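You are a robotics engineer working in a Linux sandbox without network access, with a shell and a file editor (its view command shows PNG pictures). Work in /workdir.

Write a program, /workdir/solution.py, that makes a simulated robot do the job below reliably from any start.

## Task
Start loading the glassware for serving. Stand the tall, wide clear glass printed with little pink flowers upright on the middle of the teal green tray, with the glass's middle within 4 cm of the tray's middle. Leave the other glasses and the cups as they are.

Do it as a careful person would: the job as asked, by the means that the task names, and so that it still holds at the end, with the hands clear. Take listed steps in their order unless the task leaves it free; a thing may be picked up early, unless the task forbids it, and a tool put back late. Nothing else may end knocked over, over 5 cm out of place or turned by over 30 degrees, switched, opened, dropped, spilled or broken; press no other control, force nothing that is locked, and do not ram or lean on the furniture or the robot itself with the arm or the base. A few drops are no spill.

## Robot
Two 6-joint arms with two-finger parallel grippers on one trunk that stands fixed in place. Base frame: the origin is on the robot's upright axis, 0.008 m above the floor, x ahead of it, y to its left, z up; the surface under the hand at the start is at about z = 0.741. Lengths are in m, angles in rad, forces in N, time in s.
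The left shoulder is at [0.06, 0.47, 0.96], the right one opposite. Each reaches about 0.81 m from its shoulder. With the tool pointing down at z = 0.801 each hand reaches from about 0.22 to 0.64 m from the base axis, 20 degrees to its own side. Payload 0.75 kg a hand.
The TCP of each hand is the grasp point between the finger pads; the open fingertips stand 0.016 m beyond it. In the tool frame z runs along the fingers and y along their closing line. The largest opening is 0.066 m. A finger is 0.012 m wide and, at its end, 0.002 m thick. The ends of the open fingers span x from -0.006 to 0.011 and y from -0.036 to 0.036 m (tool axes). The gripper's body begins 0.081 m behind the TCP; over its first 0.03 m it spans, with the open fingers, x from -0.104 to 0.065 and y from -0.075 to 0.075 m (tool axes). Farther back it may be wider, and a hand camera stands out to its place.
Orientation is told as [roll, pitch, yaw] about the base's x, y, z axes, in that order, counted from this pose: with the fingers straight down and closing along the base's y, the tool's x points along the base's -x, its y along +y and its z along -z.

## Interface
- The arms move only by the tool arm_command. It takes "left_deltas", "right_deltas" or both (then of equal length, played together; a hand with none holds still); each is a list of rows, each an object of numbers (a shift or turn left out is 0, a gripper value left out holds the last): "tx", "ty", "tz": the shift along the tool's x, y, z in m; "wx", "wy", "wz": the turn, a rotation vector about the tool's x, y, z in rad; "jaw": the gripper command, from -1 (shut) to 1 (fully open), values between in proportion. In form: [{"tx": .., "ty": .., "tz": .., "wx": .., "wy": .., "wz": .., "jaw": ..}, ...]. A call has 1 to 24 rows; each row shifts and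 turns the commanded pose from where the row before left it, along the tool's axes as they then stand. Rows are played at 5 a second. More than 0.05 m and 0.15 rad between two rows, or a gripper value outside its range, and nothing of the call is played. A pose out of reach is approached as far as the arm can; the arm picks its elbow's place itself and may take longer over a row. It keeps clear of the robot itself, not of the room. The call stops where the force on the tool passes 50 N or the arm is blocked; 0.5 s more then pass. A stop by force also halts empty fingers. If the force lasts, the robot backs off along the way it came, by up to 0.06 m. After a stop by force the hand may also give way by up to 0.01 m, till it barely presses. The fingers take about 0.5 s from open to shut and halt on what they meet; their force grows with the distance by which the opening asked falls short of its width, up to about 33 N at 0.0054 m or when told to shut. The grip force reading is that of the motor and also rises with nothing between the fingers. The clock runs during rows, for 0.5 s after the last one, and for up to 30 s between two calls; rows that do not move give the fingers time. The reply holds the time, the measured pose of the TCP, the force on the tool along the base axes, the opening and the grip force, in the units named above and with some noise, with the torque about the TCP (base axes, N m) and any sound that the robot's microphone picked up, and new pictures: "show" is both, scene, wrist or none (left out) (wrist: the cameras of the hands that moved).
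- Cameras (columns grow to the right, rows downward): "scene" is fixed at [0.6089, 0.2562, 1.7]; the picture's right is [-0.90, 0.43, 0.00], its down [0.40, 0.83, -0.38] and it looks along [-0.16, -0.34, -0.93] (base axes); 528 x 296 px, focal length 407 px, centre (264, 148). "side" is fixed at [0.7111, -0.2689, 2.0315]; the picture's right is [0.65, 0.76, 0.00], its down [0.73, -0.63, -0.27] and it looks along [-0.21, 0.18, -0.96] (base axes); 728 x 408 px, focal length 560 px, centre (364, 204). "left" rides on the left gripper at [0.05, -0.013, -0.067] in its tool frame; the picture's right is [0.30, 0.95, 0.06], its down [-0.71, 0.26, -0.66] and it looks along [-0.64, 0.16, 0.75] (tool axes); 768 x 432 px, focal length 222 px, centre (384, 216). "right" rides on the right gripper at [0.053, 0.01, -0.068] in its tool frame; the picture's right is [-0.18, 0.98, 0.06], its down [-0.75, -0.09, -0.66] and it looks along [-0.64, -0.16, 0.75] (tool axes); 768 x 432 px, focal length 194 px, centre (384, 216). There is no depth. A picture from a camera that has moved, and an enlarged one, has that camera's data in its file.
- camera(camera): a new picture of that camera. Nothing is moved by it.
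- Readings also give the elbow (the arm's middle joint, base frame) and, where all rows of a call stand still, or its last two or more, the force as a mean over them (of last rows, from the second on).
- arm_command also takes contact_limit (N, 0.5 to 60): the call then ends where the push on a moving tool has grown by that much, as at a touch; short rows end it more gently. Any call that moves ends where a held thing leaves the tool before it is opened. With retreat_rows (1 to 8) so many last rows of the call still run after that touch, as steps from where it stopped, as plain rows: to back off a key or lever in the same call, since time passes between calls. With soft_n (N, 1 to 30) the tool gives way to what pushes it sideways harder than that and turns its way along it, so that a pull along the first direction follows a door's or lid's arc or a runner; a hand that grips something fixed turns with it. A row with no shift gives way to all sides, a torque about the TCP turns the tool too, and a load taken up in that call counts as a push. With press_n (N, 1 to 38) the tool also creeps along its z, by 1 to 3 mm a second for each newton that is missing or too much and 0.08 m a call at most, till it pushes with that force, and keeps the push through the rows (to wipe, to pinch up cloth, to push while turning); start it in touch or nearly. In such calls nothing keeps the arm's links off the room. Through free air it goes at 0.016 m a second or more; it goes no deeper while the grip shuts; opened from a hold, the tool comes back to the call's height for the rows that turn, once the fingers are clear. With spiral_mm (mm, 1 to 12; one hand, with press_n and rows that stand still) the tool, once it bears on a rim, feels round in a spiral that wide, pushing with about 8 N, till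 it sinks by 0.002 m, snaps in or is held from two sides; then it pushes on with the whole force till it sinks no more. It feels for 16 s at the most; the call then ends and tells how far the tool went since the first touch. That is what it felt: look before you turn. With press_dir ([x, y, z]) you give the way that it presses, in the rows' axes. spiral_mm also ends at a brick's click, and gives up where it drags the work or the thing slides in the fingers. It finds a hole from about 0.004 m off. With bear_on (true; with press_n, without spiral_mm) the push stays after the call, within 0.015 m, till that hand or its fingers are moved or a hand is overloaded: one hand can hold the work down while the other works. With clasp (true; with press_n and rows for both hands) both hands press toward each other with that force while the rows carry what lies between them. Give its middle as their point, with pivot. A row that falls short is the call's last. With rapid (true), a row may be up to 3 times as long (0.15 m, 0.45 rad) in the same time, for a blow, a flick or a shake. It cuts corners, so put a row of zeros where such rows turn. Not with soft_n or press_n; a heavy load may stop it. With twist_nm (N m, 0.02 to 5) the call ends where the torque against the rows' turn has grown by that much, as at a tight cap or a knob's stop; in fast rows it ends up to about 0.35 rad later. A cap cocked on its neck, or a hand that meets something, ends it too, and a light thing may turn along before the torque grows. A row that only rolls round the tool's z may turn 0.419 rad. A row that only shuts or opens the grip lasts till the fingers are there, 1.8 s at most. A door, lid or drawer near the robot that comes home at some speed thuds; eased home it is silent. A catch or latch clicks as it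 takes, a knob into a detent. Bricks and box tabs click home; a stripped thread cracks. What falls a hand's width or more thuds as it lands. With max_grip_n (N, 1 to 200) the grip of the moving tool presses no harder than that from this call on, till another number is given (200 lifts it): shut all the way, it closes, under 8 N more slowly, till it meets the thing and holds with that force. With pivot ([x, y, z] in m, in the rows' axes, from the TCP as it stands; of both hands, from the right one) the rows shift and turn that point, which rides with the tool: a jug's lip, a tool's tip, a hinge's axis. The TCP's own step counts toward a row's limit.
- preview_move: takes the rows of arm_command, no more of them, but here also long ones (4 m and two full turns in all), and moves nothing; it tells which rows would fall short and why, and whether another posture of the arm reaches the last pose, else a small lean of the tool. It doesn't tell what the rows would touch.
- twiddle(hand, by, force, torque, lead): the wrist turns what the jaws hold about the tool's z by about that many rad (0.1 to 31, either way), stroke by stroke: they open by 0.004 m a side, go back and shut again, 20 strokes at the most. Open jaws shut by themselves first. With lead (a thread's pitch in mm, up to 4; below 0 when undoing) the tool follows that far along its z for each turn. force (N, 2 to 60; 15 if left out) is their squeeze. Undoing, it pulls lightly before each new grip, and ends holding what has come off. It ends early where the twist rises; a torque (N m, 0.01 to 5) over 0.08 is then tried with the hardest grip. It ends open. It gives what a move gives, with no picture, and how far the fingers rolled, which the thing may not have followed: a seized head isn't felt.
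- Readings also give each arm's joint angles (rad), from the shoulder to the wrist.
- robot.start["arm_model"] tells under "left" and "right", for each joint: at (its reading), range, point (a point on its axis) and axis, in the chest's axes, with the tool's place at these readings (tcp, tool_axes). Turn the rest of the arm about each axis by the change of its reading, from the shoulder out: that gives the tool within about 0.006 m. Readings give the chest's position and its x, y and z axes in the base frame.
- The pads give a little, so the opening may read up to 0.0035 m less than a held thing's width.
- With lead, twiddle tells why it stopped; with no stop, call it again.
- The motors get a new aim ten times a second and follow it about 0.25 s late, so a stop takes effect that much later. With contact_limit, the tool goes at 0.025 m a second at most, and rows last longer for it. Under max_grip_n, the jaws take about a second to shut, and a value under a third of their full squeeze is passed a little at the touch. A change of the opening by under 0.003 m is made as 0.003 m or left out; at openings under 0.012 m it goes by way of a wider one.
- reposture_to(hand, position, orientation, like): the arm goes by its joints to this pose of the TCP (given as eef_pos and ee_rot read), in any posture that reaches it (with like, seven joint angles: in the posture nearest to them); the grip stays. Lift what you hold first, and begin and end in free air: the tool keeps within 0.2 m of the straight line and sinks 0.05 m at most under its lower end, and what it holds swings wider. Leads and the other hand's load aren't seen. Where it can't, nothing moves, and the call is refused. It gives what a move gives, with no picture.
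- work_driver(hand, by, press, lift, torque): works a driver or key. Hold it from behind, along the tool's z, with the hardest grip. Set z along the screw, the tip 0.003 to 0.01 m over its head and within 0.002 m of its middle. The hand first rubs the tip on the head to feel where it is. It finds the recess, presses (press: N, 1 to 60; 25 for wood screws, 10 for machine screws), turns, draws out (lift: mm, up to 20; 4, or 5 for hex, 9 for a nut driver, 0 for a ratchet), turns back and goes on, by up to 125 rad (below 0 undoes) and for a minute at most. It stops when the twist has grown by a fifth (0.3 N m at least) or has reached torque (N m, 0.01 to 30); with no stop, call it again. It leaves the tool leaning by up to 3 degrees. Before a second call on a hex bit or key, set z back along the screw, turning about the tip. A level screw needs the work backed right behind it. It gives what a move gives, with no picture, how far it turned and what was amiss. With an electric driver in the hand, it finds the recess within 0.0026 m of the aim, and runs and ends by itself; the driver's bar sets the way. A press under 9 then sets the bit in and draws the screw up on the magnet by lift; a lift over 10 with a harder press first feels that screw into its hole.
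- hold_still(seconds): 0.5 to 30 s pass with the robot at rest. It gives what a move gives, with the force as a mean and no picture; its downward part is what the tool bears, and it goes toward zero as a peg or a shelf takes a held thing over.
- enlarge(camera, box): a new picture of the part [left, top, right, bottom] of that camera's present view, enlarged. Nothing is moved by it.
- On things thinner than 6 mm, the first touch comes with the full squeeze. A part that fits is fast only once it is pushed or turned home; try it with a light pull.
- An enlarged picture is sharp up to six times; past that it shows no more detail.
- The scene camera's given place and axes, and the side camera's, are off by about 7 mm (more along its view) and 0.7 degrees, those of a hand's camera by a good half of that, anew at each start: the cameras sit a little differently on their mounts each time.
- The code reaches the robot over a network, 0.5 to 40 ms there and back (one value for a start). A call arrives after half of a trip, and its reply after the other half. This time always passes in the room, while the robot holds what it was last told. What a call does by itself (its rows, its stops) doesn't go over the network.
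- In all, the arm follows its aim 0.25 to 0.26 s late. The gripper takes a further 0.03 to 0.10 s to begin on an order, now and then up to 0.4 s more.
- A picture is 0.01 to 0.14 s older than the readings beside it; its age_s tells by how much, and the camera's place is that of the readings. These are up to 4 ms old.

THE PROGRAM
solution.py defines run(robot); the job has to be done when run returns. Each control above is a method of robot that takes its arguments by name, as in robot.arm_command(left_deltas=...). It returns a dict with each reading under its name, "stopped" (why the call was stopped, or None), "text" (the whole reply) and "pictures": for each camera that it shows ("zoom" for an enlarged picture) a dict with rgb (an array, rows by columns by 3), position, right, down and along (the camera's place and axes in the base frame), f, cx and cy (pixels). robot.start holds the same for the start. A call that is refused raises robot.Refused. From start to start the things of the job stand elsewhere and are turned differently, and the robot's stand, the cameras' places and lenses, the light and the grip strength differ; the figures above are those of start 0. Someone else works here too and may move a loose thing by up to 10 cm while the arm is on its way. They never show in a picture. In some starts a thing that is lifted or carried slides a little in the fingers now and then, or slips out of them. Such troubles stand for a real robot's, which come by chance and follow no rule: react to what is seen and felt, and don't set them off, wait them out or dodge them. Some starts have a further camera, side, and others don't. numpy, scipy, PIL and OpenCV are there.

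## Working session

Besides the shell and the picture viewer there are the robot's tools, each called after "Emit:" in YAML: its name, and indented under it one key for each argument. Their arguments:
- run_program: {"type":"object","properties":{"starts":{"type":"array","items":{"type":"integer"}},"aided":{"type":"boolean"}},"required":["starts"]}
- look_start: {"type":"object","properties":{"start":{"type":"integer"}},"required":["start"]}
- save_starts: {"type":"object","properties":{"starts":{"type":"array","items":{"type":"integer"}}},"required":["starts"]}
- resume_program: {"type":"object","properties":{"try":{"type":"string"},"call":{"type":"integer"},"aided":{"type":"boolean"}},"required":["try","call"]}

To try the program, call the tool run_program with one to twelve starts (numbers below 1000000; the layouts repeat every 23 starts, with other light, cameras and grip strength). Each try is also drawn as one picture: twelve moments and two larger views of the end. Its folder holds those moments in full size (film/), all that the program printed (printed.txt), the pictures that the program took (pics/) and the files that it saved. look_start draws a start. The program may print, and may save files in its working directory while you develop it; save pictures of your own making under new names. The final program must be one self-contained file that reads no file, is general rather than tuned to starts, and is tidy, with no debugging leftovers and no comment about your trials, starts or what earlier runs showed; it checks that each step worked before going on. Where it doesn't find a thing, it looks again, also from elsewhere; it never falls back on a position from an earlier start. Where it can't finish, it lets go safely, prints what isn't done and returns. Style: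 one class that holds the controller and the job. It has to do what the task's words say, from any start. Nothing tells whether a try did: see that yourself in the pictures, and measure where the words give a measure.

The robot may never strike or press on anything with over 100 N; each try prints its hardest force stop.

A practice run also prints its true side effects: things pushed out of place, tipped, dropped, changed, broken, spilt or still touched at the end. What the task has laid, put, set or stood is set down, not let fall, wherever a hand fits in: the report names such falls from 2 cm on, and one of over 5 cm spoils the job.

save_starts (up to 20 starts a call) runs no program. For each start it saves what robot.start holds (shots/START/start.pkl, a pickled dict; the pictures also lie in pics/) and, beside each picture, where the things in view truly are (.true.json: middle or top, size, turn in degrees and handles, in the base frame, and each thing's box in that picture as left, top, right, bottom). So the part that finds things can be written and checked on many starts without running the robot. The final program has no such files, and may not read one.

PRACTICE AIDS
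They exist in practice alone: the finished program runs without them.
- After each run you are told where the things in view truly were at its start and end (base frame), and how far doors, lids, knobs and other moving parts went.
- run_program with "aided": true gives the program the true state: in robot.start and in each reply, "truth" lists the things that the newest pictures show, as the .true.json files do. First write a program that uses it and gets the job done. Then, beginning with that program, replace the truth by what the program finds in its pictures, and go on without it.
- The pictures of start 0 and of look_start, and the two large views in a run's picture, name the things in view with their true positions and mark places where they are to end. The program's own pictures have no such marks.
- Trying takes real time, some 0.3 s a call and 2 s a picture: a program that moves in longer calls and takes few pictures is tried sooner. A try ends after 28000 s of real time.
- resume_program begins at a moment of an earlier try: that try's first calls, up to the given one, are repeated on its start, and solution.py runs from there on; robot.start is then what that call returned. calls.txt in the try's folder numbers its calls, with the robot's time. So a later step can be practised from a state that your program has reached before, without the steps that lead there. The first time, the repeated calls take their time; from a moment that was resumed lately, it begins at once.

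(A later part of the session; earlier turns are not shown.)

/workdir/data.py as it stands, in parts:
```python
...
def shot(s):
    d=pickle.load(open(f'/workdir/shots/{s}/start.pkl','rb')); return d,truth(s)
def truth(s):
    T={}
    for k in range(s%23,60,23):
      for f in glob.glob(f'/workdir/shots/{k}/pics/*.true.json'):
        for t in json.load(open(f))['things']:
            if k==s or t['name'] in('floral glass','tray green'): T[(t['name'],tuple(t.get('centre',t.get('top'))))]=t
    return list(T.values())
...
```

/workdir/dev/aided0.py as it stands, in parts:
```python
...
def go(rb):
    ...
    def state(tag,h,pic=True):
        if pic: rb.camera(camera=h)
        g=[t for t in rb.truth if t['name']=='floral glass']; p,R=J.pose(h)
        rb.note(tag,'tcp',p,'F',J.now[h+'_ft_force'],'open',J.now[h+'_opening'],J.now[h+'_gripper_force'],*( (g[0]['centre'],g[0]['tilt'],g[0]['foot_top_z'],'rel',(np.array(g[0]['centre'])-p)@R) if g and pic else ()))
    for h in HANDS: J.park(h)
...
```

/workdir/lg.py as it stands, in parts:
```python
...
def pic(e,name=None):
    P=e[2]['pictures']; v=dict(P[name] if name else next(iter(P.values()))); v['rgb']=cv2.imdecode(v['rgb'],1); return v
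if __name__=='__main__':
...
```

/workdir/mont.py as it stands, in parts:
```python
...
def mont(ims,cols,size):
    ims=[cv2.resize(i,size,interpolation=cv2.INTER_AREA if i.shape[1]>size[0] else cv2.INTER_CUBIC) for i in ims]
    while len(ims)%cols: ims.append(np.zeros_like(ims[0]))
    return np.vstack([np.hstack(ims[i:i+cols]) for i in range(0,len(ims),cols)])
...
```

View /workdir/v/a.png

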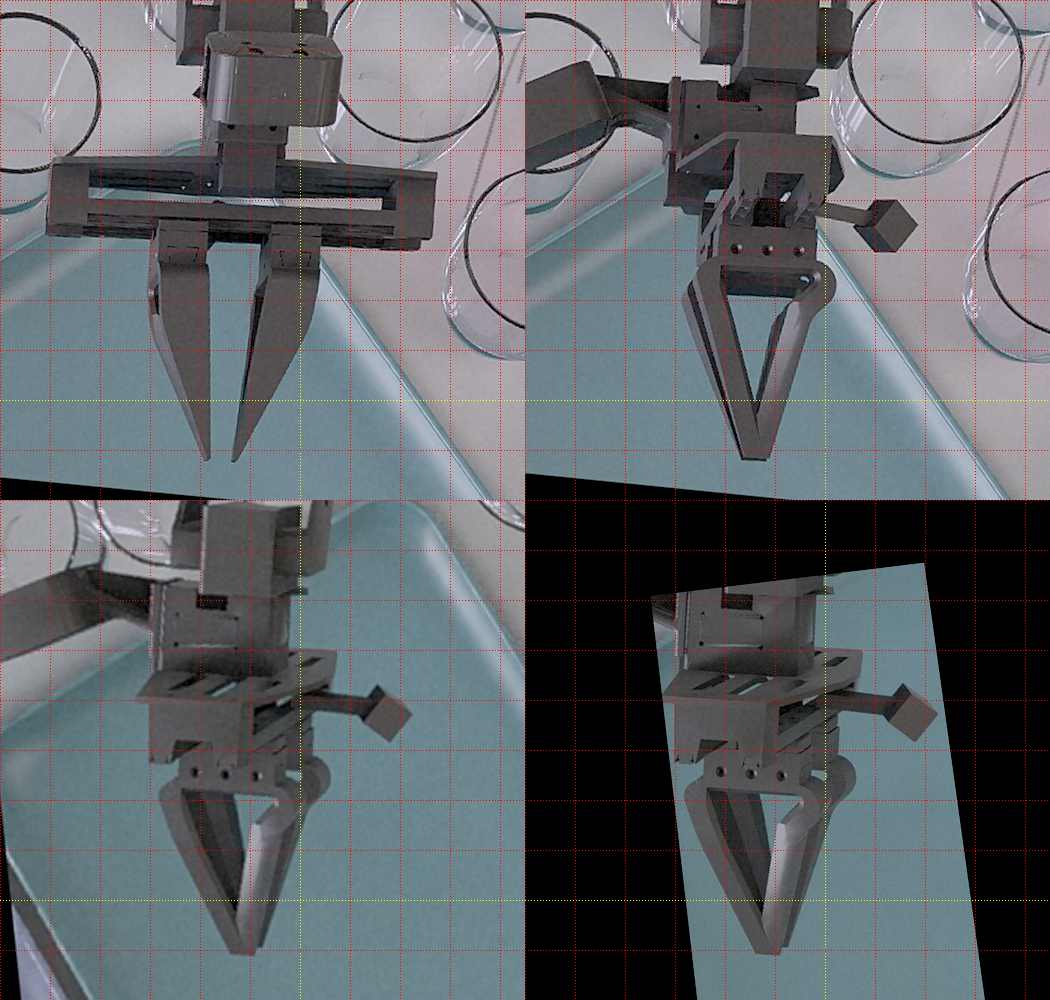

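```bash
cd /workdir; cat > dev/vision.py <<'E'
from types import SimpleNamespace as Record

import cv2
import numpy as np
from scipy import ndimage
from scipy.optimize import least_squares
from scipy.spatial.transform import Rotation

UP = np.array([0.0, 0.0, 1.0])

# Proportions of the things; their size and place are measured.
TRAY_WIDTH = 0.70      # of the tray's length
TRAY_CORNER = 0.075    # of the tray's length
TRAY_LIP = 0.057       # of the tray's length
TABLE_HEIGHT = 1.89    # of the tray's length: a first guess, which the hand's camera betters
GLASS_RADIUS = 0.109   # of the tray's length, give or take some percent
GLASS_HEIGHT = 3.19    # of the rim's radius
TAPER = 0.085          # slope of the glass's wall


# ---------------------------------------------------------------- geometry

def norm(v):
    return np.linalg.norm(v, axis=-1)


def unit(v):
    return v / np.maximum(norm(v), 1e-12)[..., None]


def turn(vector):
    return Rotation.from_rotvec(vector).as_matrix()


def turn_of(matrix):
    return Rotation.from_matrix(matrix).as_rotvec()


def tilt_to(normal):
    """The shortest turn that takes the vertical to this direction."""
    axis = np.cross(UP, normal)
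    return turn(unit(axis) * np.arctan2(norm(axis), normal[2]))


def compass(angle):
    angle = np.asarray(angle, float)
    return np.stack([np.cos(angle), np.sin(angle), 0 * angle], -1)


def circle(centre, radius, normal=UP, count=48):
    return centre + radius * compass(np.arange(count) * 2 * np.pi / count) @ tilt_to(normal).T


def project(view, points):
    d = np.asarray(points) - view["position"]
    flat = np.stack([d @ view["right"], d @ view["down"]], -1)
    return [view["cx"] - 0.5, view["cy"] - 0.5] + view["f"] * flat / np.maximum(d @ view["along"], 1e-3)[..., None]


def rays(view, pixels):
    flat = (np.asarray(pixels, float) + 0.5 - [view["cx"], view["cy"]]) / view["f"]
    return view["along"] + flat[..., :1] * view["right"] + flat[..., 1:] * view["down"]


def on_plane(view, pixels, point, normal=UP):
    """Where the pixels' rays meet a plane under the camera; very far off for those that miss it."""
    d = rays(view, pixels)
    return view["position"] + d * ((point - view["position"]) @ normal / np.minimum(d @ normal, -1e-3))[..., None]


def in_picture(view, points):
    pixels = project(view, points)
    return ((pixels >= 0) & (pixels < view["rgb"].shape[1::-1])).all(-1)


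def pixel_size(view, point):
    return max((point - view["position"]) @ view["along"], 0.02) / view["f"]


# ---------------------------------------------------------------- pictures

def chroma(rgb, blur=1.0):
    """The logarithms of red over green and of blue over green."""
    level = np.log(cv2.GaussianBlur(rgb.astype(np.float32), (0, 0), blur) + 4)
    return level[..., ::2] - level[..., 1:2]


def colour_cast(rgb):
    """The chroma of the commonest pale surface, which is taken for grey."""
    hues = chroma(rgb)
    hues = hues[(rgb[..., 1] > 50) & (np.abs(hues).max(2) < 0.3)]
    if len(hues) < 100:
        return np.zeros(2)
    cast = np.median(hues, 0)
    for _ in range(6):
        cast = np.average(hues, 0, np.exp(-(norm(hues - cast) / 0.07) ** 2) + 1e-9)
    return cast


def outside_tray(points, shape):
    """Signed distance of points from the outline of a tray (x, y, yaw, length)."""
    x, y, yaw, length = shape
    local = np.abs((points[:, :2] - [x, y]) @ turn(yaw * UP)[:2, :2])
    q = local - length * (np.array([0.5, TRAY_WIDTH / 2]) - TRAY_CORNER)
    return norm(np.maximum(q, 0)) + np.minimum(q.max(1), 0) - length * TRAY_CORNER


def fit_tray(view, blob):
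    """Lays the tray's outline on a patch of the picture; parts of it may be hidden."""
    level = 0.74 * UP
    edge = max(cv2.findContours(blob, cv2.RETR_EXTERNAL, cv2.CHAIN_APPROX_NONE)[0], key=len)[:, 0]
    edge = edge[((edge > 1) & (edge < np.array(blob.shape[::-1]) - 2)).all(1)]
    points = on_plane(view, edge, level)
    points = points[norm(points[:, :2]) < 2.0]
    if len(points) < 60:
        return None
    middle, sides, angle = cv2.minAreaRect(points[:, :2].astype(np.float32))
    few = points[::len(points) // 200 + 1]
    fits = []
    for yaw, width in ((np.radians(angle), sides[1]), (np.radians(angle + 90), sides[0])):
        for shift in (-0.06, 0.0, 0.06):
            first = [*(middle + shift * compass(yaw)[:2]), yaw, width / TRAY_WIDTH]
            fits.append(least_squares(lambda s: outside_tray(few, s), first, loss="cauchy", f_scale=0.003))
    shape = min(fits, key=lambda fit: fit.cost).x
    x, y, yaw, length = shape
    miss = outside_tray(points, shape)
    local = (points[np.abs(miss) < 0.006, :2] - [x, y]) @ turn(yaw * UP)[:2, :2] / [1, TRAY_WIDTH]
    cover = len(np.unique(np.floor(np.arctan2(local[:, 1], local[:, 0]) * 30 / np.pi))) / 60
    eye = view["position"]
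    scale = eye[2] / (eye[2] - level[2] + (TABLE_HEIGHT + TRAY_LIP) * length)
    if cover < 0.42 or np.mean(miss > 0.015) > 0.3 or not 0.29 < scale * length < 0.47:
        return None
    return Record(centre=eye + scale * (np.array([x, y, level[2]]) - eye), yaw=yaw, length=scale * length,
                  cover=cover)


def find_tray(view):
    """The teal tray in a picture: the middle of its lip, its yaw and its length."""
    hues = chroma(view["rgb"]) - colour_cast(view["rgb"])
    red, blue = hues[..., 0], hues[..., 1]
    greenish = (blue > -0.12) & (blue < -0.75 * red) & (view["rgb"][..., 1] > 18)
    found = []
    for least in (0.13, 0.2, 0.28):
        mask = cv2.morphologyEx((greenish & (red < -least)).astype(np.uint8), cv2.MORPH_OPEN, np.ones((5, 5)))
        _, labels, stats, _ = cv2.connectedComponentsWithStats(mask)
        for label in 1 + np.argsort(-stats[1:, cv2.CC_STAT_AREA])[:2]:
            if stats[label, cv2.CC_STAT_AREA] > 1200 and np.median(red[labels == label]) < -0.19:
                found.append(fit_tray(view, (labels == label).astype(np.uint8)))
    return max(filter(None, found), key=lambda tray: tray.cover, default=None)


def dark_lines(rgb, widths):
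    """Points on thin dark lines, and the direction across the line at each."""
    grey = np.log(rgb.astype(np.float32).mean(2) + 20)
    points, across = [], []
    for sigma in widths:
        gx, gy, gxx, gxy, gyy = (ndimage.gaussian_filter(grey - grey.mean(), sigma, order=order, truncate=5)
                                 for order in ((0, 1), (1, 0), (0, 2), (1, 1), (2, 0)))
        bend = (gxx + gyy) / 2 + np.hypot((gxx - gyy) / 2, gxy)
        angle = np.arctan2(2 * gxy, gxx - gyy) / 2
        nx, ny = np.cos(angle), np.sin(angle)
        offset = -(gx * nx + gy * ny) / np.maximum(bend, 1e-9)
        strong = bend > max(0.02 / sigma ** 2, 3.5 * np.median(np.abs(bend)))
        rows, cols = np.nonzero(strong & (np.abs(offset) < 0.6))
        normal = np.stack([nx[rows, cols], ny[rows, cols]], 1)
        points.append(np.stack([cols, rows], 1) + offset[rows, cols, None] * normal)
        across.append(normal)
    return np.vstack(points), np.vstack(across)


def ring_miss(view, pixels, centre, radius, normal):
    """How many pixels each point lies outside a ring's image, and the outward direction there."""
    here, right, below = (norm(on_plane(view, pixels + step, centre, normal) - centre)
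                          for step in ((0, 0), (0.1, 0), (0, 0.1)))
    slope = np.stack([right - here, below - here], 1) / 0.1
    return (here - radius) / np.maximum(norm(slope), 1e-9), unit(slope), here


def fit_ring(view, lines, centre, radius, normal, up, slack):
    """Settles a ring on the dark lines, its middle at the same height and its tilt within about `slack`."""
    pixels, across = lines
    outline = project(view, circle(centre, 1.4 * radius, normal))
    near = ((pixels > outline.min(0)) & (pixels < outline.max(0))).all(1)
    pixels, across = pixels[near], across[near]
    tight = max(0.7, 0.0007 / pixel_size(view, centre))

    def ring(x):
        return centre + [x[0], x[1], 0], x[2], unit(up + [x[3], x[4], 0])

    def on_ring(x, within):
        miss, outward, distance = ring_miss(view, pixels, *ring(x))
        return pixels[(np.abs(miss) < within) & (np.abs((outward * across).sum(1)) > 0.92)
                      & (np.abs(distance / x[2] - 1) < 0.25)]

    x = np.array([0, 0, radius, *(normal - up)[:2]])
    for within in (4 * tight, 2.5 * tight, 1.5 * tight):
        chosen = on_ring(x, within)
        if len(chosen) < 15:
            return None
        chosen = chosen[::len(chosen) // 150 + 1]
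        x = least_squares(lambda v: np.r_[np.arcsinh(ring_miss(view, chosen, *ring(v))[0] / tight * 2), v[3:] / slack],
                          x, x_scale=[0.002, 0.002, 0.002, slack, slack], max_nfev=6).x
    centre, radius, normal = ring(x)
    pixels_on = ring_miss(view, pixels, centre, radius, normal)
    keep = (np.abs(pixels_on[0]) < tight) & (np.abs((pixels_on[1] * across).sum(1)) > 0.94) & (np.abs(pixels_on[2] / radius - 1) < 0.25)
    spots = on_plane(view, pixels[keep], centre, normal) - centre
    cover = len(np.unique(np.floor(np.arctan2(spots[:, 1], spots[:, 0]) * 30 / np.pi))) / 60
    return Record(centre=centre, radius=radius, normal=normal, cover=cover)


def ring_votes(view, lines, spot, span, radii, normal, count):
    """The likeliest circles (votes, middle, radius, normal) in the plane through a spot, within `span` of it."""
    pixels, across = lines
    axes = tilt_to(normal)[:, :2]
    points = (on_plane(view, pixels, spot, normal) - spot) @ axes
    along = (on_plane(view, pixels + across[:, ::-1] * [-0.1, 0.1], spot, normal) - spot) @ axes - points
    inward = unit(along)[:, ::-1] * [-1, 1]
    cell = max(0.002, 0.8 * pixel_size(view, spot))
    size = 2 * int(span / cell) + 1
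    sizes = np.arange(radii[0], radii[1] + cell / 2, cell)
    votes = np.zeros((len(sizes), size, size), np.float32)
    for layer, radius in zip(votes, sizes):
        for sign in (-1, 1):
            index = np.rint((points + sign * radius * inward) / cell) + size // 2
            ok = ((index >= 0) & (index < size)).all(1)
            np.add.at(layer, tuple(index[ok].astype(int).T), np.minimum(10 * norm(along[ok]), 0.005) / radius)
    votes = ndimage.gaussian_filter(votes, (0.5, 1, 1))
    peaks = np.argwhere((votes == ndimage.maximum_filter(votes, 5)) & (votes > 0))
    peaks = peaks[np.argsort(-votes[tuple(peaks.T)])[:count]]
    return [(votes[tuple(p)], spot + axes @ ((p[1:] - size // 2) * cell), sizes[p[0]], normal) for p in peaks]


def find_rings(view, spot, span, radii, up=UP, slack=0.002, count=60):
    """The rims of glasses near a spot, each as if it were at the spot's height; the plainest first."""
    width = 0.001 / pixel_size(view, spot)
    lines = dark_lines(view["rgb"], {max(0.8, 0.6 * width), max(0.8, 1.3 * width)})
    sight = unit((spot - view["position"]) * [1, 1, 0])
    tilts = np.arange(-2, 2.1, 0.5) * slack if slack > 0.02 else [0]
    guesses = [guess for tilt in tilts
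               for guess in ring_votes(view, lines, spot, span, radii, unit(up + tilt * sight), count)]
    guesses.sort(key=lambda guess: -guess[0])
    fits = [fit_ring(view, lines, *guess[1:], up, slack) for guess in guesses[:count]]
    rings = []
    for ring in sorted(filter(None, fits), key=lambda ring: -ring.cover):
        if (ring.cover > 0.35 and radii[0] < ring.radius < radii[1]
                and all(norm(ring.centre - other.centre) > 0.6 * other.radius for other in rings)):
            rings.append(ring)
    return rings
E
cat > t.py <<'E'
import sys,time; sys.path.insert(0,'dev')
from vision import *; from data import *; from mont import mont
np.set_printoptions(precision=3,suppress=True,linewidth=200)
A=[];ims=[];t0=time.time()
for s in range(60):
    d,T=shot(s); tr=get(T,'tray green'); g=get(T,'floral glass'); Lt=tr['size'][1]*1.094; top=np.array(tr['top'])+0.046*Lt*UP; rim=np.array([*g['centre'][:2],g['foot_top_z'][1]])
    for n in ('scene','side'):
        c=d['pictures'][n]; t=find_tray(c)
        if t is None: print(s,n,'no tray'); continue
        e=t.centre-top
        spot=t.centre+(GLASS_HEIGHT*GLASS_RADIUS-TRAY_LIP)*t.length*UP; r0=GLASS_RADIUS*t.length
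        R=find_rings(c,spot,0.55,(0.62*r0,1.2*r0))
        k=min(R,key=lambda r:norm(r.centre-rim-e)); big=sorted([r for r in R if r.cover>0.45],key=lambda r:abs(r.radius/r0-1)*3-r.cover*0.5)
        rank=[i for i,r in enumerate(big) if r is k]
        row=[s,n=='side',t.cover,*e,t.length/Lt,*(k.centre-rim-e),k.radius/(g['size'][1]/2),k.cover,rank[0] if rank else -1]; A.append(row)
        if norm(e[:2])>0.03 or t.cover<0.6 or row[-1]!=0 or norm(k.centre-rim-e)>0.015:
            print(np.array(row)); im=cv2.resize(c['rgb'][:,:,::-1],None,fx=2,fy=2); im=(255*(im/255.)**0.7).astype(np.uint8)
            for r in R: cv2.polylines(im,[(project(c,circle(r.centre,r.radius))*2+0.5).round().astype(np.int32)],True,(0,int(255*r.cover),255-int(255*r.cover)),1)
            cv2.circle(im,(project(c,rim+e)*2).astype(int),4,(255,0,255),-1); cv2.circle(im,(project(c,t.centre)*2).astype(int),4,(255,255,0),-1); cv2.putText(im,f'{s}',(5,55),0,2,(0,255,255),3); ims.append(im)
print(np.percentile(A,[0,5,50,95,100],axis=0)[:,2:],time.time()-t0,len(ims))
cv2.imwrite('v/a.png',mont(ims[:20],4,(480,270)))
E
python3 t.py
```

```text
[ 2.     0.     0.95  -0.008 -0.007  0.006  1.     0.001  0.    -0.001  1.022  0.817  1.   ]
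[ 2.     1.     0.85  -0.002  0.002  0.007  1.002  0.002  0.002 -0.001  1.004  0.567  2.   ]
[ 4.     0.     0.767 -0.016 -0.014 -0.023  0.973  0.003  0.    -0.004  1.023  0.9    7.   ]
[ 4.     1.     0.933 -0.01  -0.008 -0.004  1.002 -0.014  0.007 -0.001  0.675  0.767 13.   ]
[ 5.     0.     1.     0.017 -0.003  0.004  1.006 -0.005  0.005 -0.003  1.015  0.8    3.   ]
[ 6.     1.     1.     0.008  0.005 -0.003  0.998 -0.078  0.014 -0.001  0.643  0.45  -1.   ]
[ 7.     0.     0.683 -0.016 -0.023 -0.031  0.956 -0.    -0.    -0.004  1.045  0.933  4.   ]
[ 7.     1.     0.767 -0.028 -0.023 -0.037  0.949 -0.006 -0.005 -0.005  1.052  0.817 15.   ]
10 scene no tray
[12.     0.     0.8    0.024  0.006  0.003  0.999 -0.002  0.004 -0.003  0.999  0.6    6.   ]
[12.     1.     0.783  0.003  0.001 -0.002  0.992 -0.003  0.006 -0.004  0.999  0.833  1.   ]
[15.     1.     0.967  0.005  0.002  0.002  1.     0.012  0.006 -0.002  0.658  0.383 -1.   ]
[19.     0.     0.633 -0.008 -0.018 -0.032  0.958  0.001 -0.005 -0.005  1.04   0.917  8.   ]
[21.     0.     1.    -0.009  0.007  0.001  1.006  0.002 -0.002 -0.004  1.016  0.867  2.   ]
[21.     1.     0.8   -0.008  0.003 -0.005  0.997 -0.002  0.004 -0.005  1.012  0.767  8.   ]
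[26.     0.     0.733 -0.004  0.001 -0.     0.998 -0.007  0.019  0.004  0.968  0.533  0.   ]
[30.     1.     0.817 -0.002  0.001  0.001  0.998 -0.001  0.002  0.001  0.999  0.617  1.   ]
[31.     0.     1.     0.007  0.004  0.007  1.005  0.001 -0.001  0.003  0.992  0.833  1.   ]
[34.     1.     0.867 -0.008 -0.011 -0.007  1.006 -0.     0.001  0.002  1.005  0.667  1.   ]
[36.     1.     0.967 -0.003  0.002 -0.04   0.961 -0.011 -0.009  0.     1.032  1.     1.   ]
[37.     1.     0.733  0.005  0.004  0.003  1.     0.001  0.002  0.     0.99   0.667  2.   ]
[39.     1.     0.817  0.007 -0.004 -0.005  1.005 -0.004 -0.    -0.001  1.001  0.733  1.   ]
[42.     1.     0.767 -0.016 -0.016 -0.023  0.971 -0.003  0.001 -0.003  1.029  0.933  5.   ]
[44.     0.     1.    -0.006 -0.001 -0.009  0.992  0.002  0.    -0.005  1.009  0.95   3.   ]
[45.     0.     0.717 -0.031 -0.004  0.015  1.023  0.012 -0.011  0.004  0.95   0.533  0.   ]
[45.     1.     0.517  0.001  0.     0.001  1.002 -0.001 -0.     0.002  0.995  0.983  0.   ]
[49.     0.     0.683  0.007 -0.007 -0.022  0.966  0.011  0.003  0.001  0.842  0.433 -1.   ]
[50.     0.     0.8   -0.013  0.007 -0.011  0.991  0.01   0.013 -0.002  1.034  0.667  1.   ]
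[52.     1.     0.767 -0.023 -0.023 -0.032  0.962 -0.003 -0.004 -0.006  1.039  0.967 12.   ]
[53.     1.     0.967  0.004 -0.002  0.001  0.998 -0.001 -0.     0.001  1.003  0.683  2.   ]
[55.     0.     1.    -0.02   0.006 -0.007  0.996  0.004  0.003  0.005  0.989  0.767  1.   ]
[56.     1.     0.833  0.016 -0.001 -0.037  0.938 -0.015 -0.016 -0.007  1.037  0.9    7.   ]
[58.     1.     1.    -0.004 -0.004 -0.001  0.993 -0.004  0.002 -0.004  1.003  0.7    5.   ]
[[ 0.517 -0.031 -0.023 -0.04   0.938 -0.078 -0.016 -0.007  0.643  0.383 -1.   ]
 [ 0.65  -0.016 -0.018 -0.024  0.965 -0.005 -0.004 -0.004  0.967  0.582  0.   ]
 [ 0.933 -0.001 -0.002 -0.002  0.998  0.001  0.001 -0.     0.995  0.9    0.   ]
 [ 1.     0.015  0.01   0.006  1.008  0.005  0.007  0.005  1.032  1.     7.   ]
 [ 1.     0.024  0.026  0.015  1.023  0.012  0.019  0.006  1.052  1.    15.   ]] 118.34561324119568 32
```

View /workdir/v/a.png

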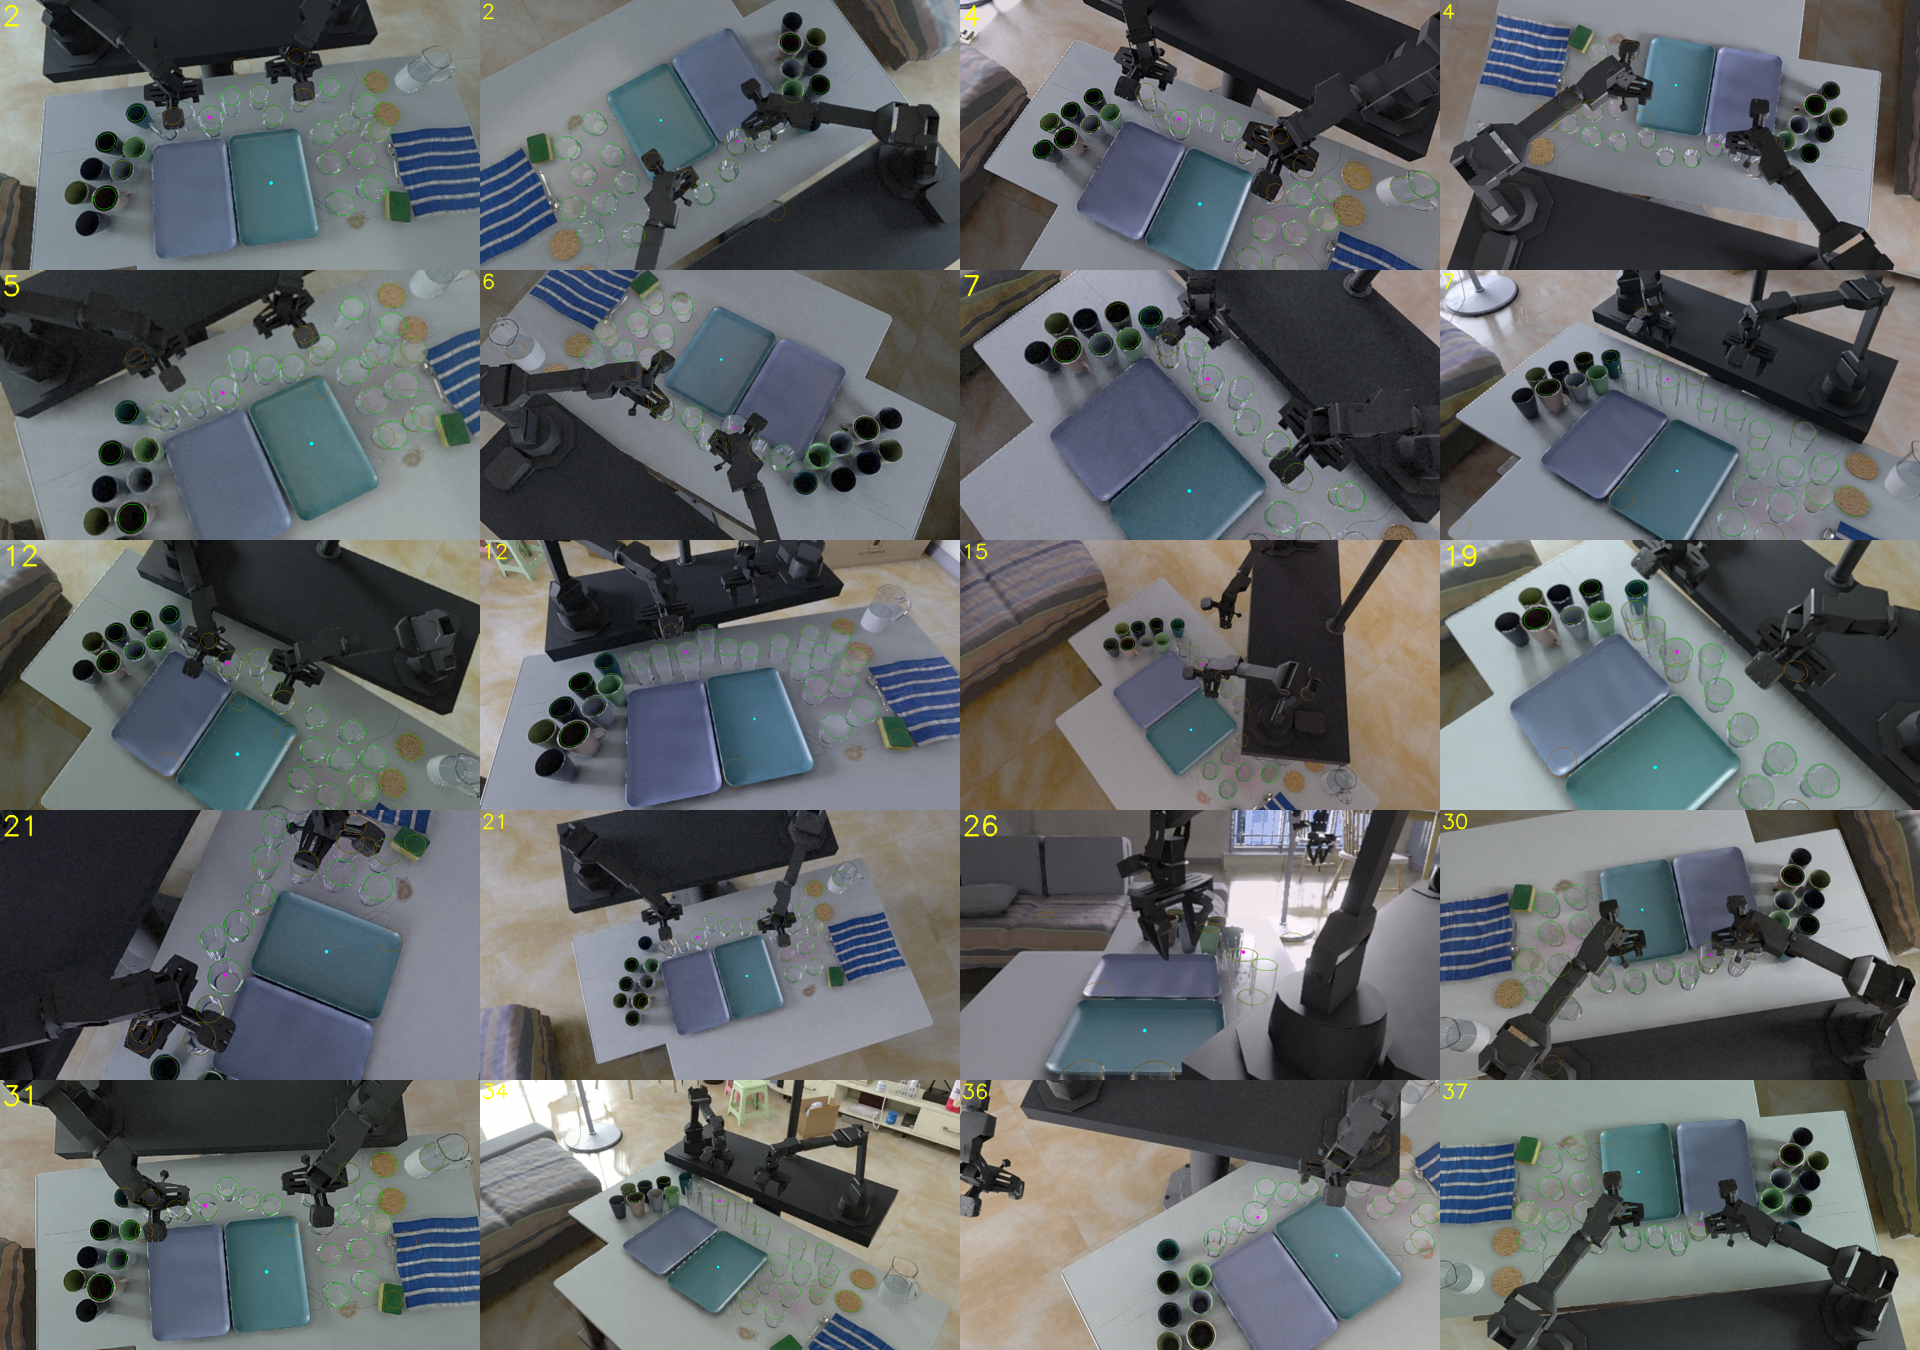

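```bash
cd /workdir; python3 - <<'E'
s=open('dev/vision.py').read()
a=s.index('def fit_tray'); b=s.index('def dark_lines')
s=s[:a]+'''def fit_tray(view, patch):
    """Lays the tray's outline on a patch of the picture; parts of it may be hidden."""
    eye, level = view["position"], 0.74 * UP
    edge = np.vstack(cv2.findContours(patch.astype(np.uint8), cv2.RETR_EXTERNAL, cv2.CHAIN_APPROX_NONE)[0])[:, 0]
    edge = edge[((edge > 1) & (edge < np.array(patch.shape[::-1]) - 2)).all(1)]
    edge = edge[norm(on_plane(view, edge, level)[:, :2]) < 2.0]
    if len(edge) < 60:
        return None
    edge = edge[::len(edge) // 300 + 1]

    def laid(tilt):
        return on_plane(turned(view, turn([*tilt, 0])), edge, level)

    def misses(x):
        return np.r_[outside_tray(laid(x[4:]), x[:4]), 0.003 * x[4:] / view["slack"]]

    def loss(z):
        rho = np.array([np.log1p(z), 1 / (1 + z), -1 / (1 + z) ** 2])
        rho[:, -2:] = z[-2:], (1, 1), (0, 0)
        return rho

    middle, sides, angle = cv2.minAreaRect(laid((0, 0))[:, :2].astype(np.float32))
    fits = [least_squares(misses, [*(middle + shift * compass(yaw)[:2]), yaw, width / TRAY_WIDTH, 0, 0],
                          loss=loss, f_scale=0.003, max_nfev=40)
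            for yaw, width in ((np.radians(angle), sides[1]), (np.radians(angle + 90), sides[0]))
            for shift in (-0.06, 0.0, 0.06)]
    x, y, yaw, length, *tilt = min(fits, key=lambda fit: fit.cost).x
    miss = outside_tray(laid(tilt), (x, y, yaw, length))
    cover = share_of_turn((laid(tilt)[np.abs(miss) < 0.006, :2] - [x, y]) @ turn(yaw * UP)[:2, :2] / [1, TRAY_WIDTH])
    scale = eye[2] / (eye[2] - level[2] + (TABLE_HEIGHT + TRAY_LIP) * length)
    if cover < 0.42 or np.mean(miss > 0.015) > 0.15 or not 0.29 < scale * length < 0.47:
        return None
    return Record(centre=eye + scale * (np.array([x, y, level[2]]) - eye), yaw=yaw, length=scale * length,
                  cover=cover, tilt=turn([*tilt, 0]))


def find_tray(view):
    """The teal tray in a picture: the middle of its lip, its yaw and its length."""
    hues = chroma(view["rgb"]) - view["cast"]
    red, blue = hues[..., 0], hues[..., 1]
    greenish = (blue > -0.12) & (blue < -0.75 * red) & (view["rgb"][..., 1] > 18)
    found = []
    for least in (0.09, 0.14, 0.22):
        mask = cv2.morphologyEx((greenish & (red < -least)).astype(np.uint8), cv2.MORPH_OPEN, np.ones((3, 3)))
        mask = cv2.morphologyEx(mask, cv2.MORPH_CLOSE, np.ones((5, 5)))
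        mask = cv2.morphologyEx(mask, cv2.MORPH_OPEN, np.ones((7, 7)))
        _, labels, stats, _ = cv2.connectedComponentsWithStats(mask)
        patches = [label for label in 1 + np.argsort(-stats[1:, cv2.CC_STAT_AREA])[:4]
                   if stats[label, cv2.CC_STAT_AREA] > 300 and np.median(red[labels == label]) < -0.19]
        found += [fit_tray(view, np.isin(labels, patches[:count + 1])) for count in range(len(patches))]
    return max(filter(None, found), key=lambda tray: tray.cover + 10 * tray.length, default=None)


'''+s[b:]
s=s.replace('''def project(view''','''def share_of_turn(offsets):
    """How much of the way round the origin these points reach."""
    return len(np.unique(np.floor(np.arctan2(offsets[:, 1], offsets[:, 0]) * 30 / np.pi))) / 60


def turned(view, matrix):
    return {**view, **{axis: matrix @ view[axis] for axis in ("right", "down", "along")}}


def project(view''')
a=s.index('def fit_ring'); b=s.index('def ring_votes')
s=s[:a]+'''def fit_ring(view, lines, centre, radius, normal):
    """Settles a nearly level ring on the dark lines, keeping its middle at the same height."""
    outline = project(view, circle(centre, 1.4 * radius, normal))
    near = ((lines[0] > outline.min(0)) & (lines[0] < outline.max(0))).all(1)
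    pixels, across = lines[0][near], lines[1][near]
    tight, slack = max(0.7, 0.0007 / pixel_size(view, centre)), view["slack"]

    def ring(x):
        return centre + [x[0], x[1], 0], x[2], unit(UP + [x[3], x[4], 0])

    def on_ring(x, within):
        miss, outward, distance = ring_miss(view, pixels, *ring(x))
        return pixels[(np.abs(miss) < within) & (np.abs((outward * across).sum(1)) > 0.93)
                      & (np.abs(distance - x[2]) < 0.25 * x[2])]

    def misses(x, points):
        return np.r_[np.arcsinh(2 * ring_miss(view, points, *ring(x))[0] / tight), x[3:] / slack]

    x = np.array([0, 0, radius, *normal[:2] / normal[2]])
    for within in (4 * tight, 2.5 * tight, 1.5 * tight):
        chosen = on_ring(x, within)
        if len(chosen) < 15:
            return None
        x = least_squares(misses, x, x_scale=[0.002, 0.002, 0.002, slack, slack], max_nfev=6,
                          args=(chosen[::len(chosen) // 150 + 1],)).x
    middle, radius, normal = ring(x)
    return Record(centre=middle, radius=radius, normal=normal,
                  cover=share_of_turn(on_plane(view, on_ring(x, tight), middle, normal) - middle))


'''+s[b:]
a=s.index('def find_rings')
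s=s[:a]+'''def find_rings(view, spot, span, radii, count=60):
    """The rims of glasses near a spot, each as if it were at the spot's height; the plainest first."""
    width = 0.001 / pixel_size(view, spot)
    lines = dark_lines(view["rgb"], {max(0.8, 0.6 * width), max(0.8, 1.3 * width)})
    ahead = unit((spot - view["position"]) * [1, 1, 0])
    tilts = np.arange(-2, 2.1, 0.5) * view["slack"] if view["slack"] > 0.02 else [0]
    guesses = [guess for tilt in tilts
               for guess in ring_votes(view, lines, spot, span, radii, unit(UP + tilt * ahead), count)]
    guesses.sort(key=lambda guess: -guess[0])
    fits = [fit_ring(view, lines, *guess[1:]) for guess in guesses[:count]]
    rings = []
    for ring in sorted(filter(None, fits), key=lambda ring: -ring.cover):
        if (ring.cover > 0.35 and radii[0] < ring.radius < radii[1]
                and all(norm(ring.centre - other.centre) + 3 * max(0, ring.radius - other.radius) > 0.6 * other.radius
                        for other in rings)):
            rings.append(ring)
    return rings


def glass_outline(ring):
    """Points round the rim and round the foot of a glass of the wanted shape with this rim."""
    height = GLASS_HEIGHT * ring.radius
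    return np.vstack([circle(ring.centre, ring.radius, ring.normal),
                      circle(ring.centre - height * ring.normal, ring.radius - TAPER * height, ring.normal)])


def pink_spots(view, point):
    """The pixels of the small pink marks, of about a flower's size at this point."""
    millimetre = 0.001 / pixel_size(view, point)
    hues = chroma(view["rgb"], max(0.9, 0.45 * millimetre)) - view["cast"]
    coarse = np.clip(hues * 150 + 128, 0, 255).astype(np.uint8)
    around = np.dstack([cv2.medianBlur(coarse[..., k].copy(), 2 * int(min(7 * millimetre, 40)) + 3) for k in (0, 1)])
    more = hues - (around.astype(np.float32) - 127.5) / 150
    least = max(0.06, 6 * np.median(np.abs(more[..., 0])))
    pink = ((more[..., 0] > least) & (hues[..., 0] > 0.03) & (hues[..., 1] > -0.01)
            & (more[..., 1] > -0.1 * more[..., 0]) & (more[..., 1] < 0.8 * more[..., 0])
            & (cv2.blur(view["rgb"][..., 0], (3, 3)) > 45))
    _, _, stats, middles = cv2.connectedComponentsWithStats(pink.astype(np.uint8))
    small = (stats[:, cv2.CC_STAT_AREA] > max(2, 0.7 * millimetre ** 2)) & (stats[:, 2:4].max(1) < 16 * millimetre)
    spots = []
    for middle in middles[small]:
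        if all(norm(middle - other) > 8 * millimetre for other in spots):
            spots.append(middle)
    return spots


def flowered(view, rings):
    """Of these rims, the one whose glass bears the pink flowers, if any."""
    if not rings:
        return None
    spots = pink_spots(view, rings[0].centre - 0.06 * UP)
    for ring in rings:
        hull = cv2.convexHull(project(view, glass_outline(ring)).astype(np.float32))
        ring.flowers = sum(cv2.pointPolygonTest(hull, tuple(map(float, spot)), False) > 0 for spot in spots)
    enough = max(FLOWERS, 0.6 * max(ring.flowers for ring in rings), 0.5 * len(spots))
    return max((ring for ring in rings if ring.flowers >= enough and ring.cover > 0.5),
               key=lambda ring: ring.cover * ring.radius ** 2, default=None)
'''
s=s.replace('GLASS_RADIUS = 0.109','GLASS_RADIUS = 0.111').replace('GLASS_HEIGHT = 3.19','GLASS_HEIGHT = 3.11').replace("TAPER = 0.085          # slope of the glass's wall\n","TAPER = 0.085          # slope of the glass's wall\nFLOWERS = 6            # so many pink marks on a glass make it the printed one\n")
open('dev/vision.py','w').write(s)
E
cat > t.py <<'E'
import sys,time; sys.path.insert(0,'dev')
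from vision import *; from data import *; from mont import mont
np.set_printoptions(precision=3,suppress=True,linewidth=200)
A=[];B=[];t0=time.time()
for s in range(60):
    d,T=shot(s); tr=get(T,'tray green'); Lt=tr['size'][1]*1.094; top=np.array(tr['top'])+0.046*Lt*UP
    for n in ('scene','side','left'):
        c=d['pictures'][n]; c['cast']=colour_cast(c['rgb']); c['slack']=0.06 if n=='left' else 0.002; t=find_tray(c)
        if t is None:
            if n!='left': print(s,n,'no tray')
            continue
        e=t.centre-top; row=[s,n=='side',t.cover,*e,t.length/Lt]; (B if n=='left' else A).append(row)
        if n!='left' and (norm(e[:2])>0.03 or abs(row[-1]-1)>0.02): print(np.array(row))
for a in (A,B): print(len(a),'\n',np.percentile(a,[0,5,50,95,100],axis=0)[:,2:],time.time()-t0)
E
python3 t.py
```

```text
[10.     0.     0.45   0.011 -0.007 -0.031  0.947]
[13.     1.     0.7   -0.019 -0.026  0.005  1.026]
[17.     1.     0.5    0.285 -0.022  0.129  1.179]
[33.     0.     0.517  0.063 -0.221  0.086  1.118]
[36.     0.     0.783 -0.006  0.007  0.007  1.029]
[43.     1.     0.5    0.022 -0.221  0.129  1.171]
[45.     0.     0.5   -0.056 -0.193  0.071  1.106]
[50.     0.     0.467 -0.088 -0.255  0.086  1.137]
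120 
 [[ 0.45  -0.088 -0.255 -0.031  0.947]
 [ 0.58  -0.014 -0.021 -0.007  0.992]
 [ 0.95  -0.001 -0.001  0.002  1.003]
 [ 1.     0.016  0.01   0.01   1.026]
 [ 1.     0.285  0.024  0.129  1.179]] 58.06030082702637
59 
 [[ 0.467 -0.14  -0.119 -0.213  0.737]
 [ 0.467 -0.074 -0.114 -0.081  0.895]
 [ 0.8   -0.007 -0.002  0.     0.999]
 [ 0.918  0.007  0.051  0.104  1.138]
 [ 0.983  0.016  0.083  0.115  1.152]] 58.060622215270996
```

```bash
cd /workdir; python3 - <<'E'
s=open('dev/vision.py').read()
s=s.replace('''    return max(filter(None, found), key=lambda tray: tray.cover + 10 * tray.length, default=None)
''','''    found = list(filter(None, found))
    if not found:
        return None
    # Glare on the lip shrinks a patch, so of the fits that agree the longer ones count for more.
    plainest = max(found, key=lambda tray: tray.cover)
    alike = [tray for tray in found if tray.length < 1.07 * plainest.length
             and norm(tray.centre - plainest.centre) < 0.07]
    return max(alike, key=lambda tray: tray.cover + 8 * tray.length)
''')
open('dev/vision.py','w').write(s)
E
python3 t.py
```

```text
[10.     0.     0.45   0.011 -0.007 -0.031  0.947]
[13.     1.     0.7   -0.019 -0.026  0.005  1.026]
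[36.     0.     0.783 -0.006  0.007  0.007  1.029]
[45.     0.     0.733 -0.031 -0.009  0.014  1.022]
120 
 [[ 0.45  -0.031 -0.026 -0.031  0.947]
 [ 0.683 -0.014 -0.014 -0.008  0.992]
 [ 0.95  -0.001 -0.001  0.002  1.003]
 [ 1.     0.014  0.01   0.009  1.012]
 [ 1.     0.024  0.024  0.014  1.029]] 60.99887704849243
59 
 [[ 0.467 -0.179 -0.119 -0.213  0.737]
 [ 0.715 -0.152 -0.014 -0.149  0.811]
 [ 0.833 -0.005  0.002 -0.001  0.997]
 [ 0.95   0.007  0.15   0.005  1.014]
 [ 0.983  0.016  0.336  0.007  1.018]] 60.999234437942505
```

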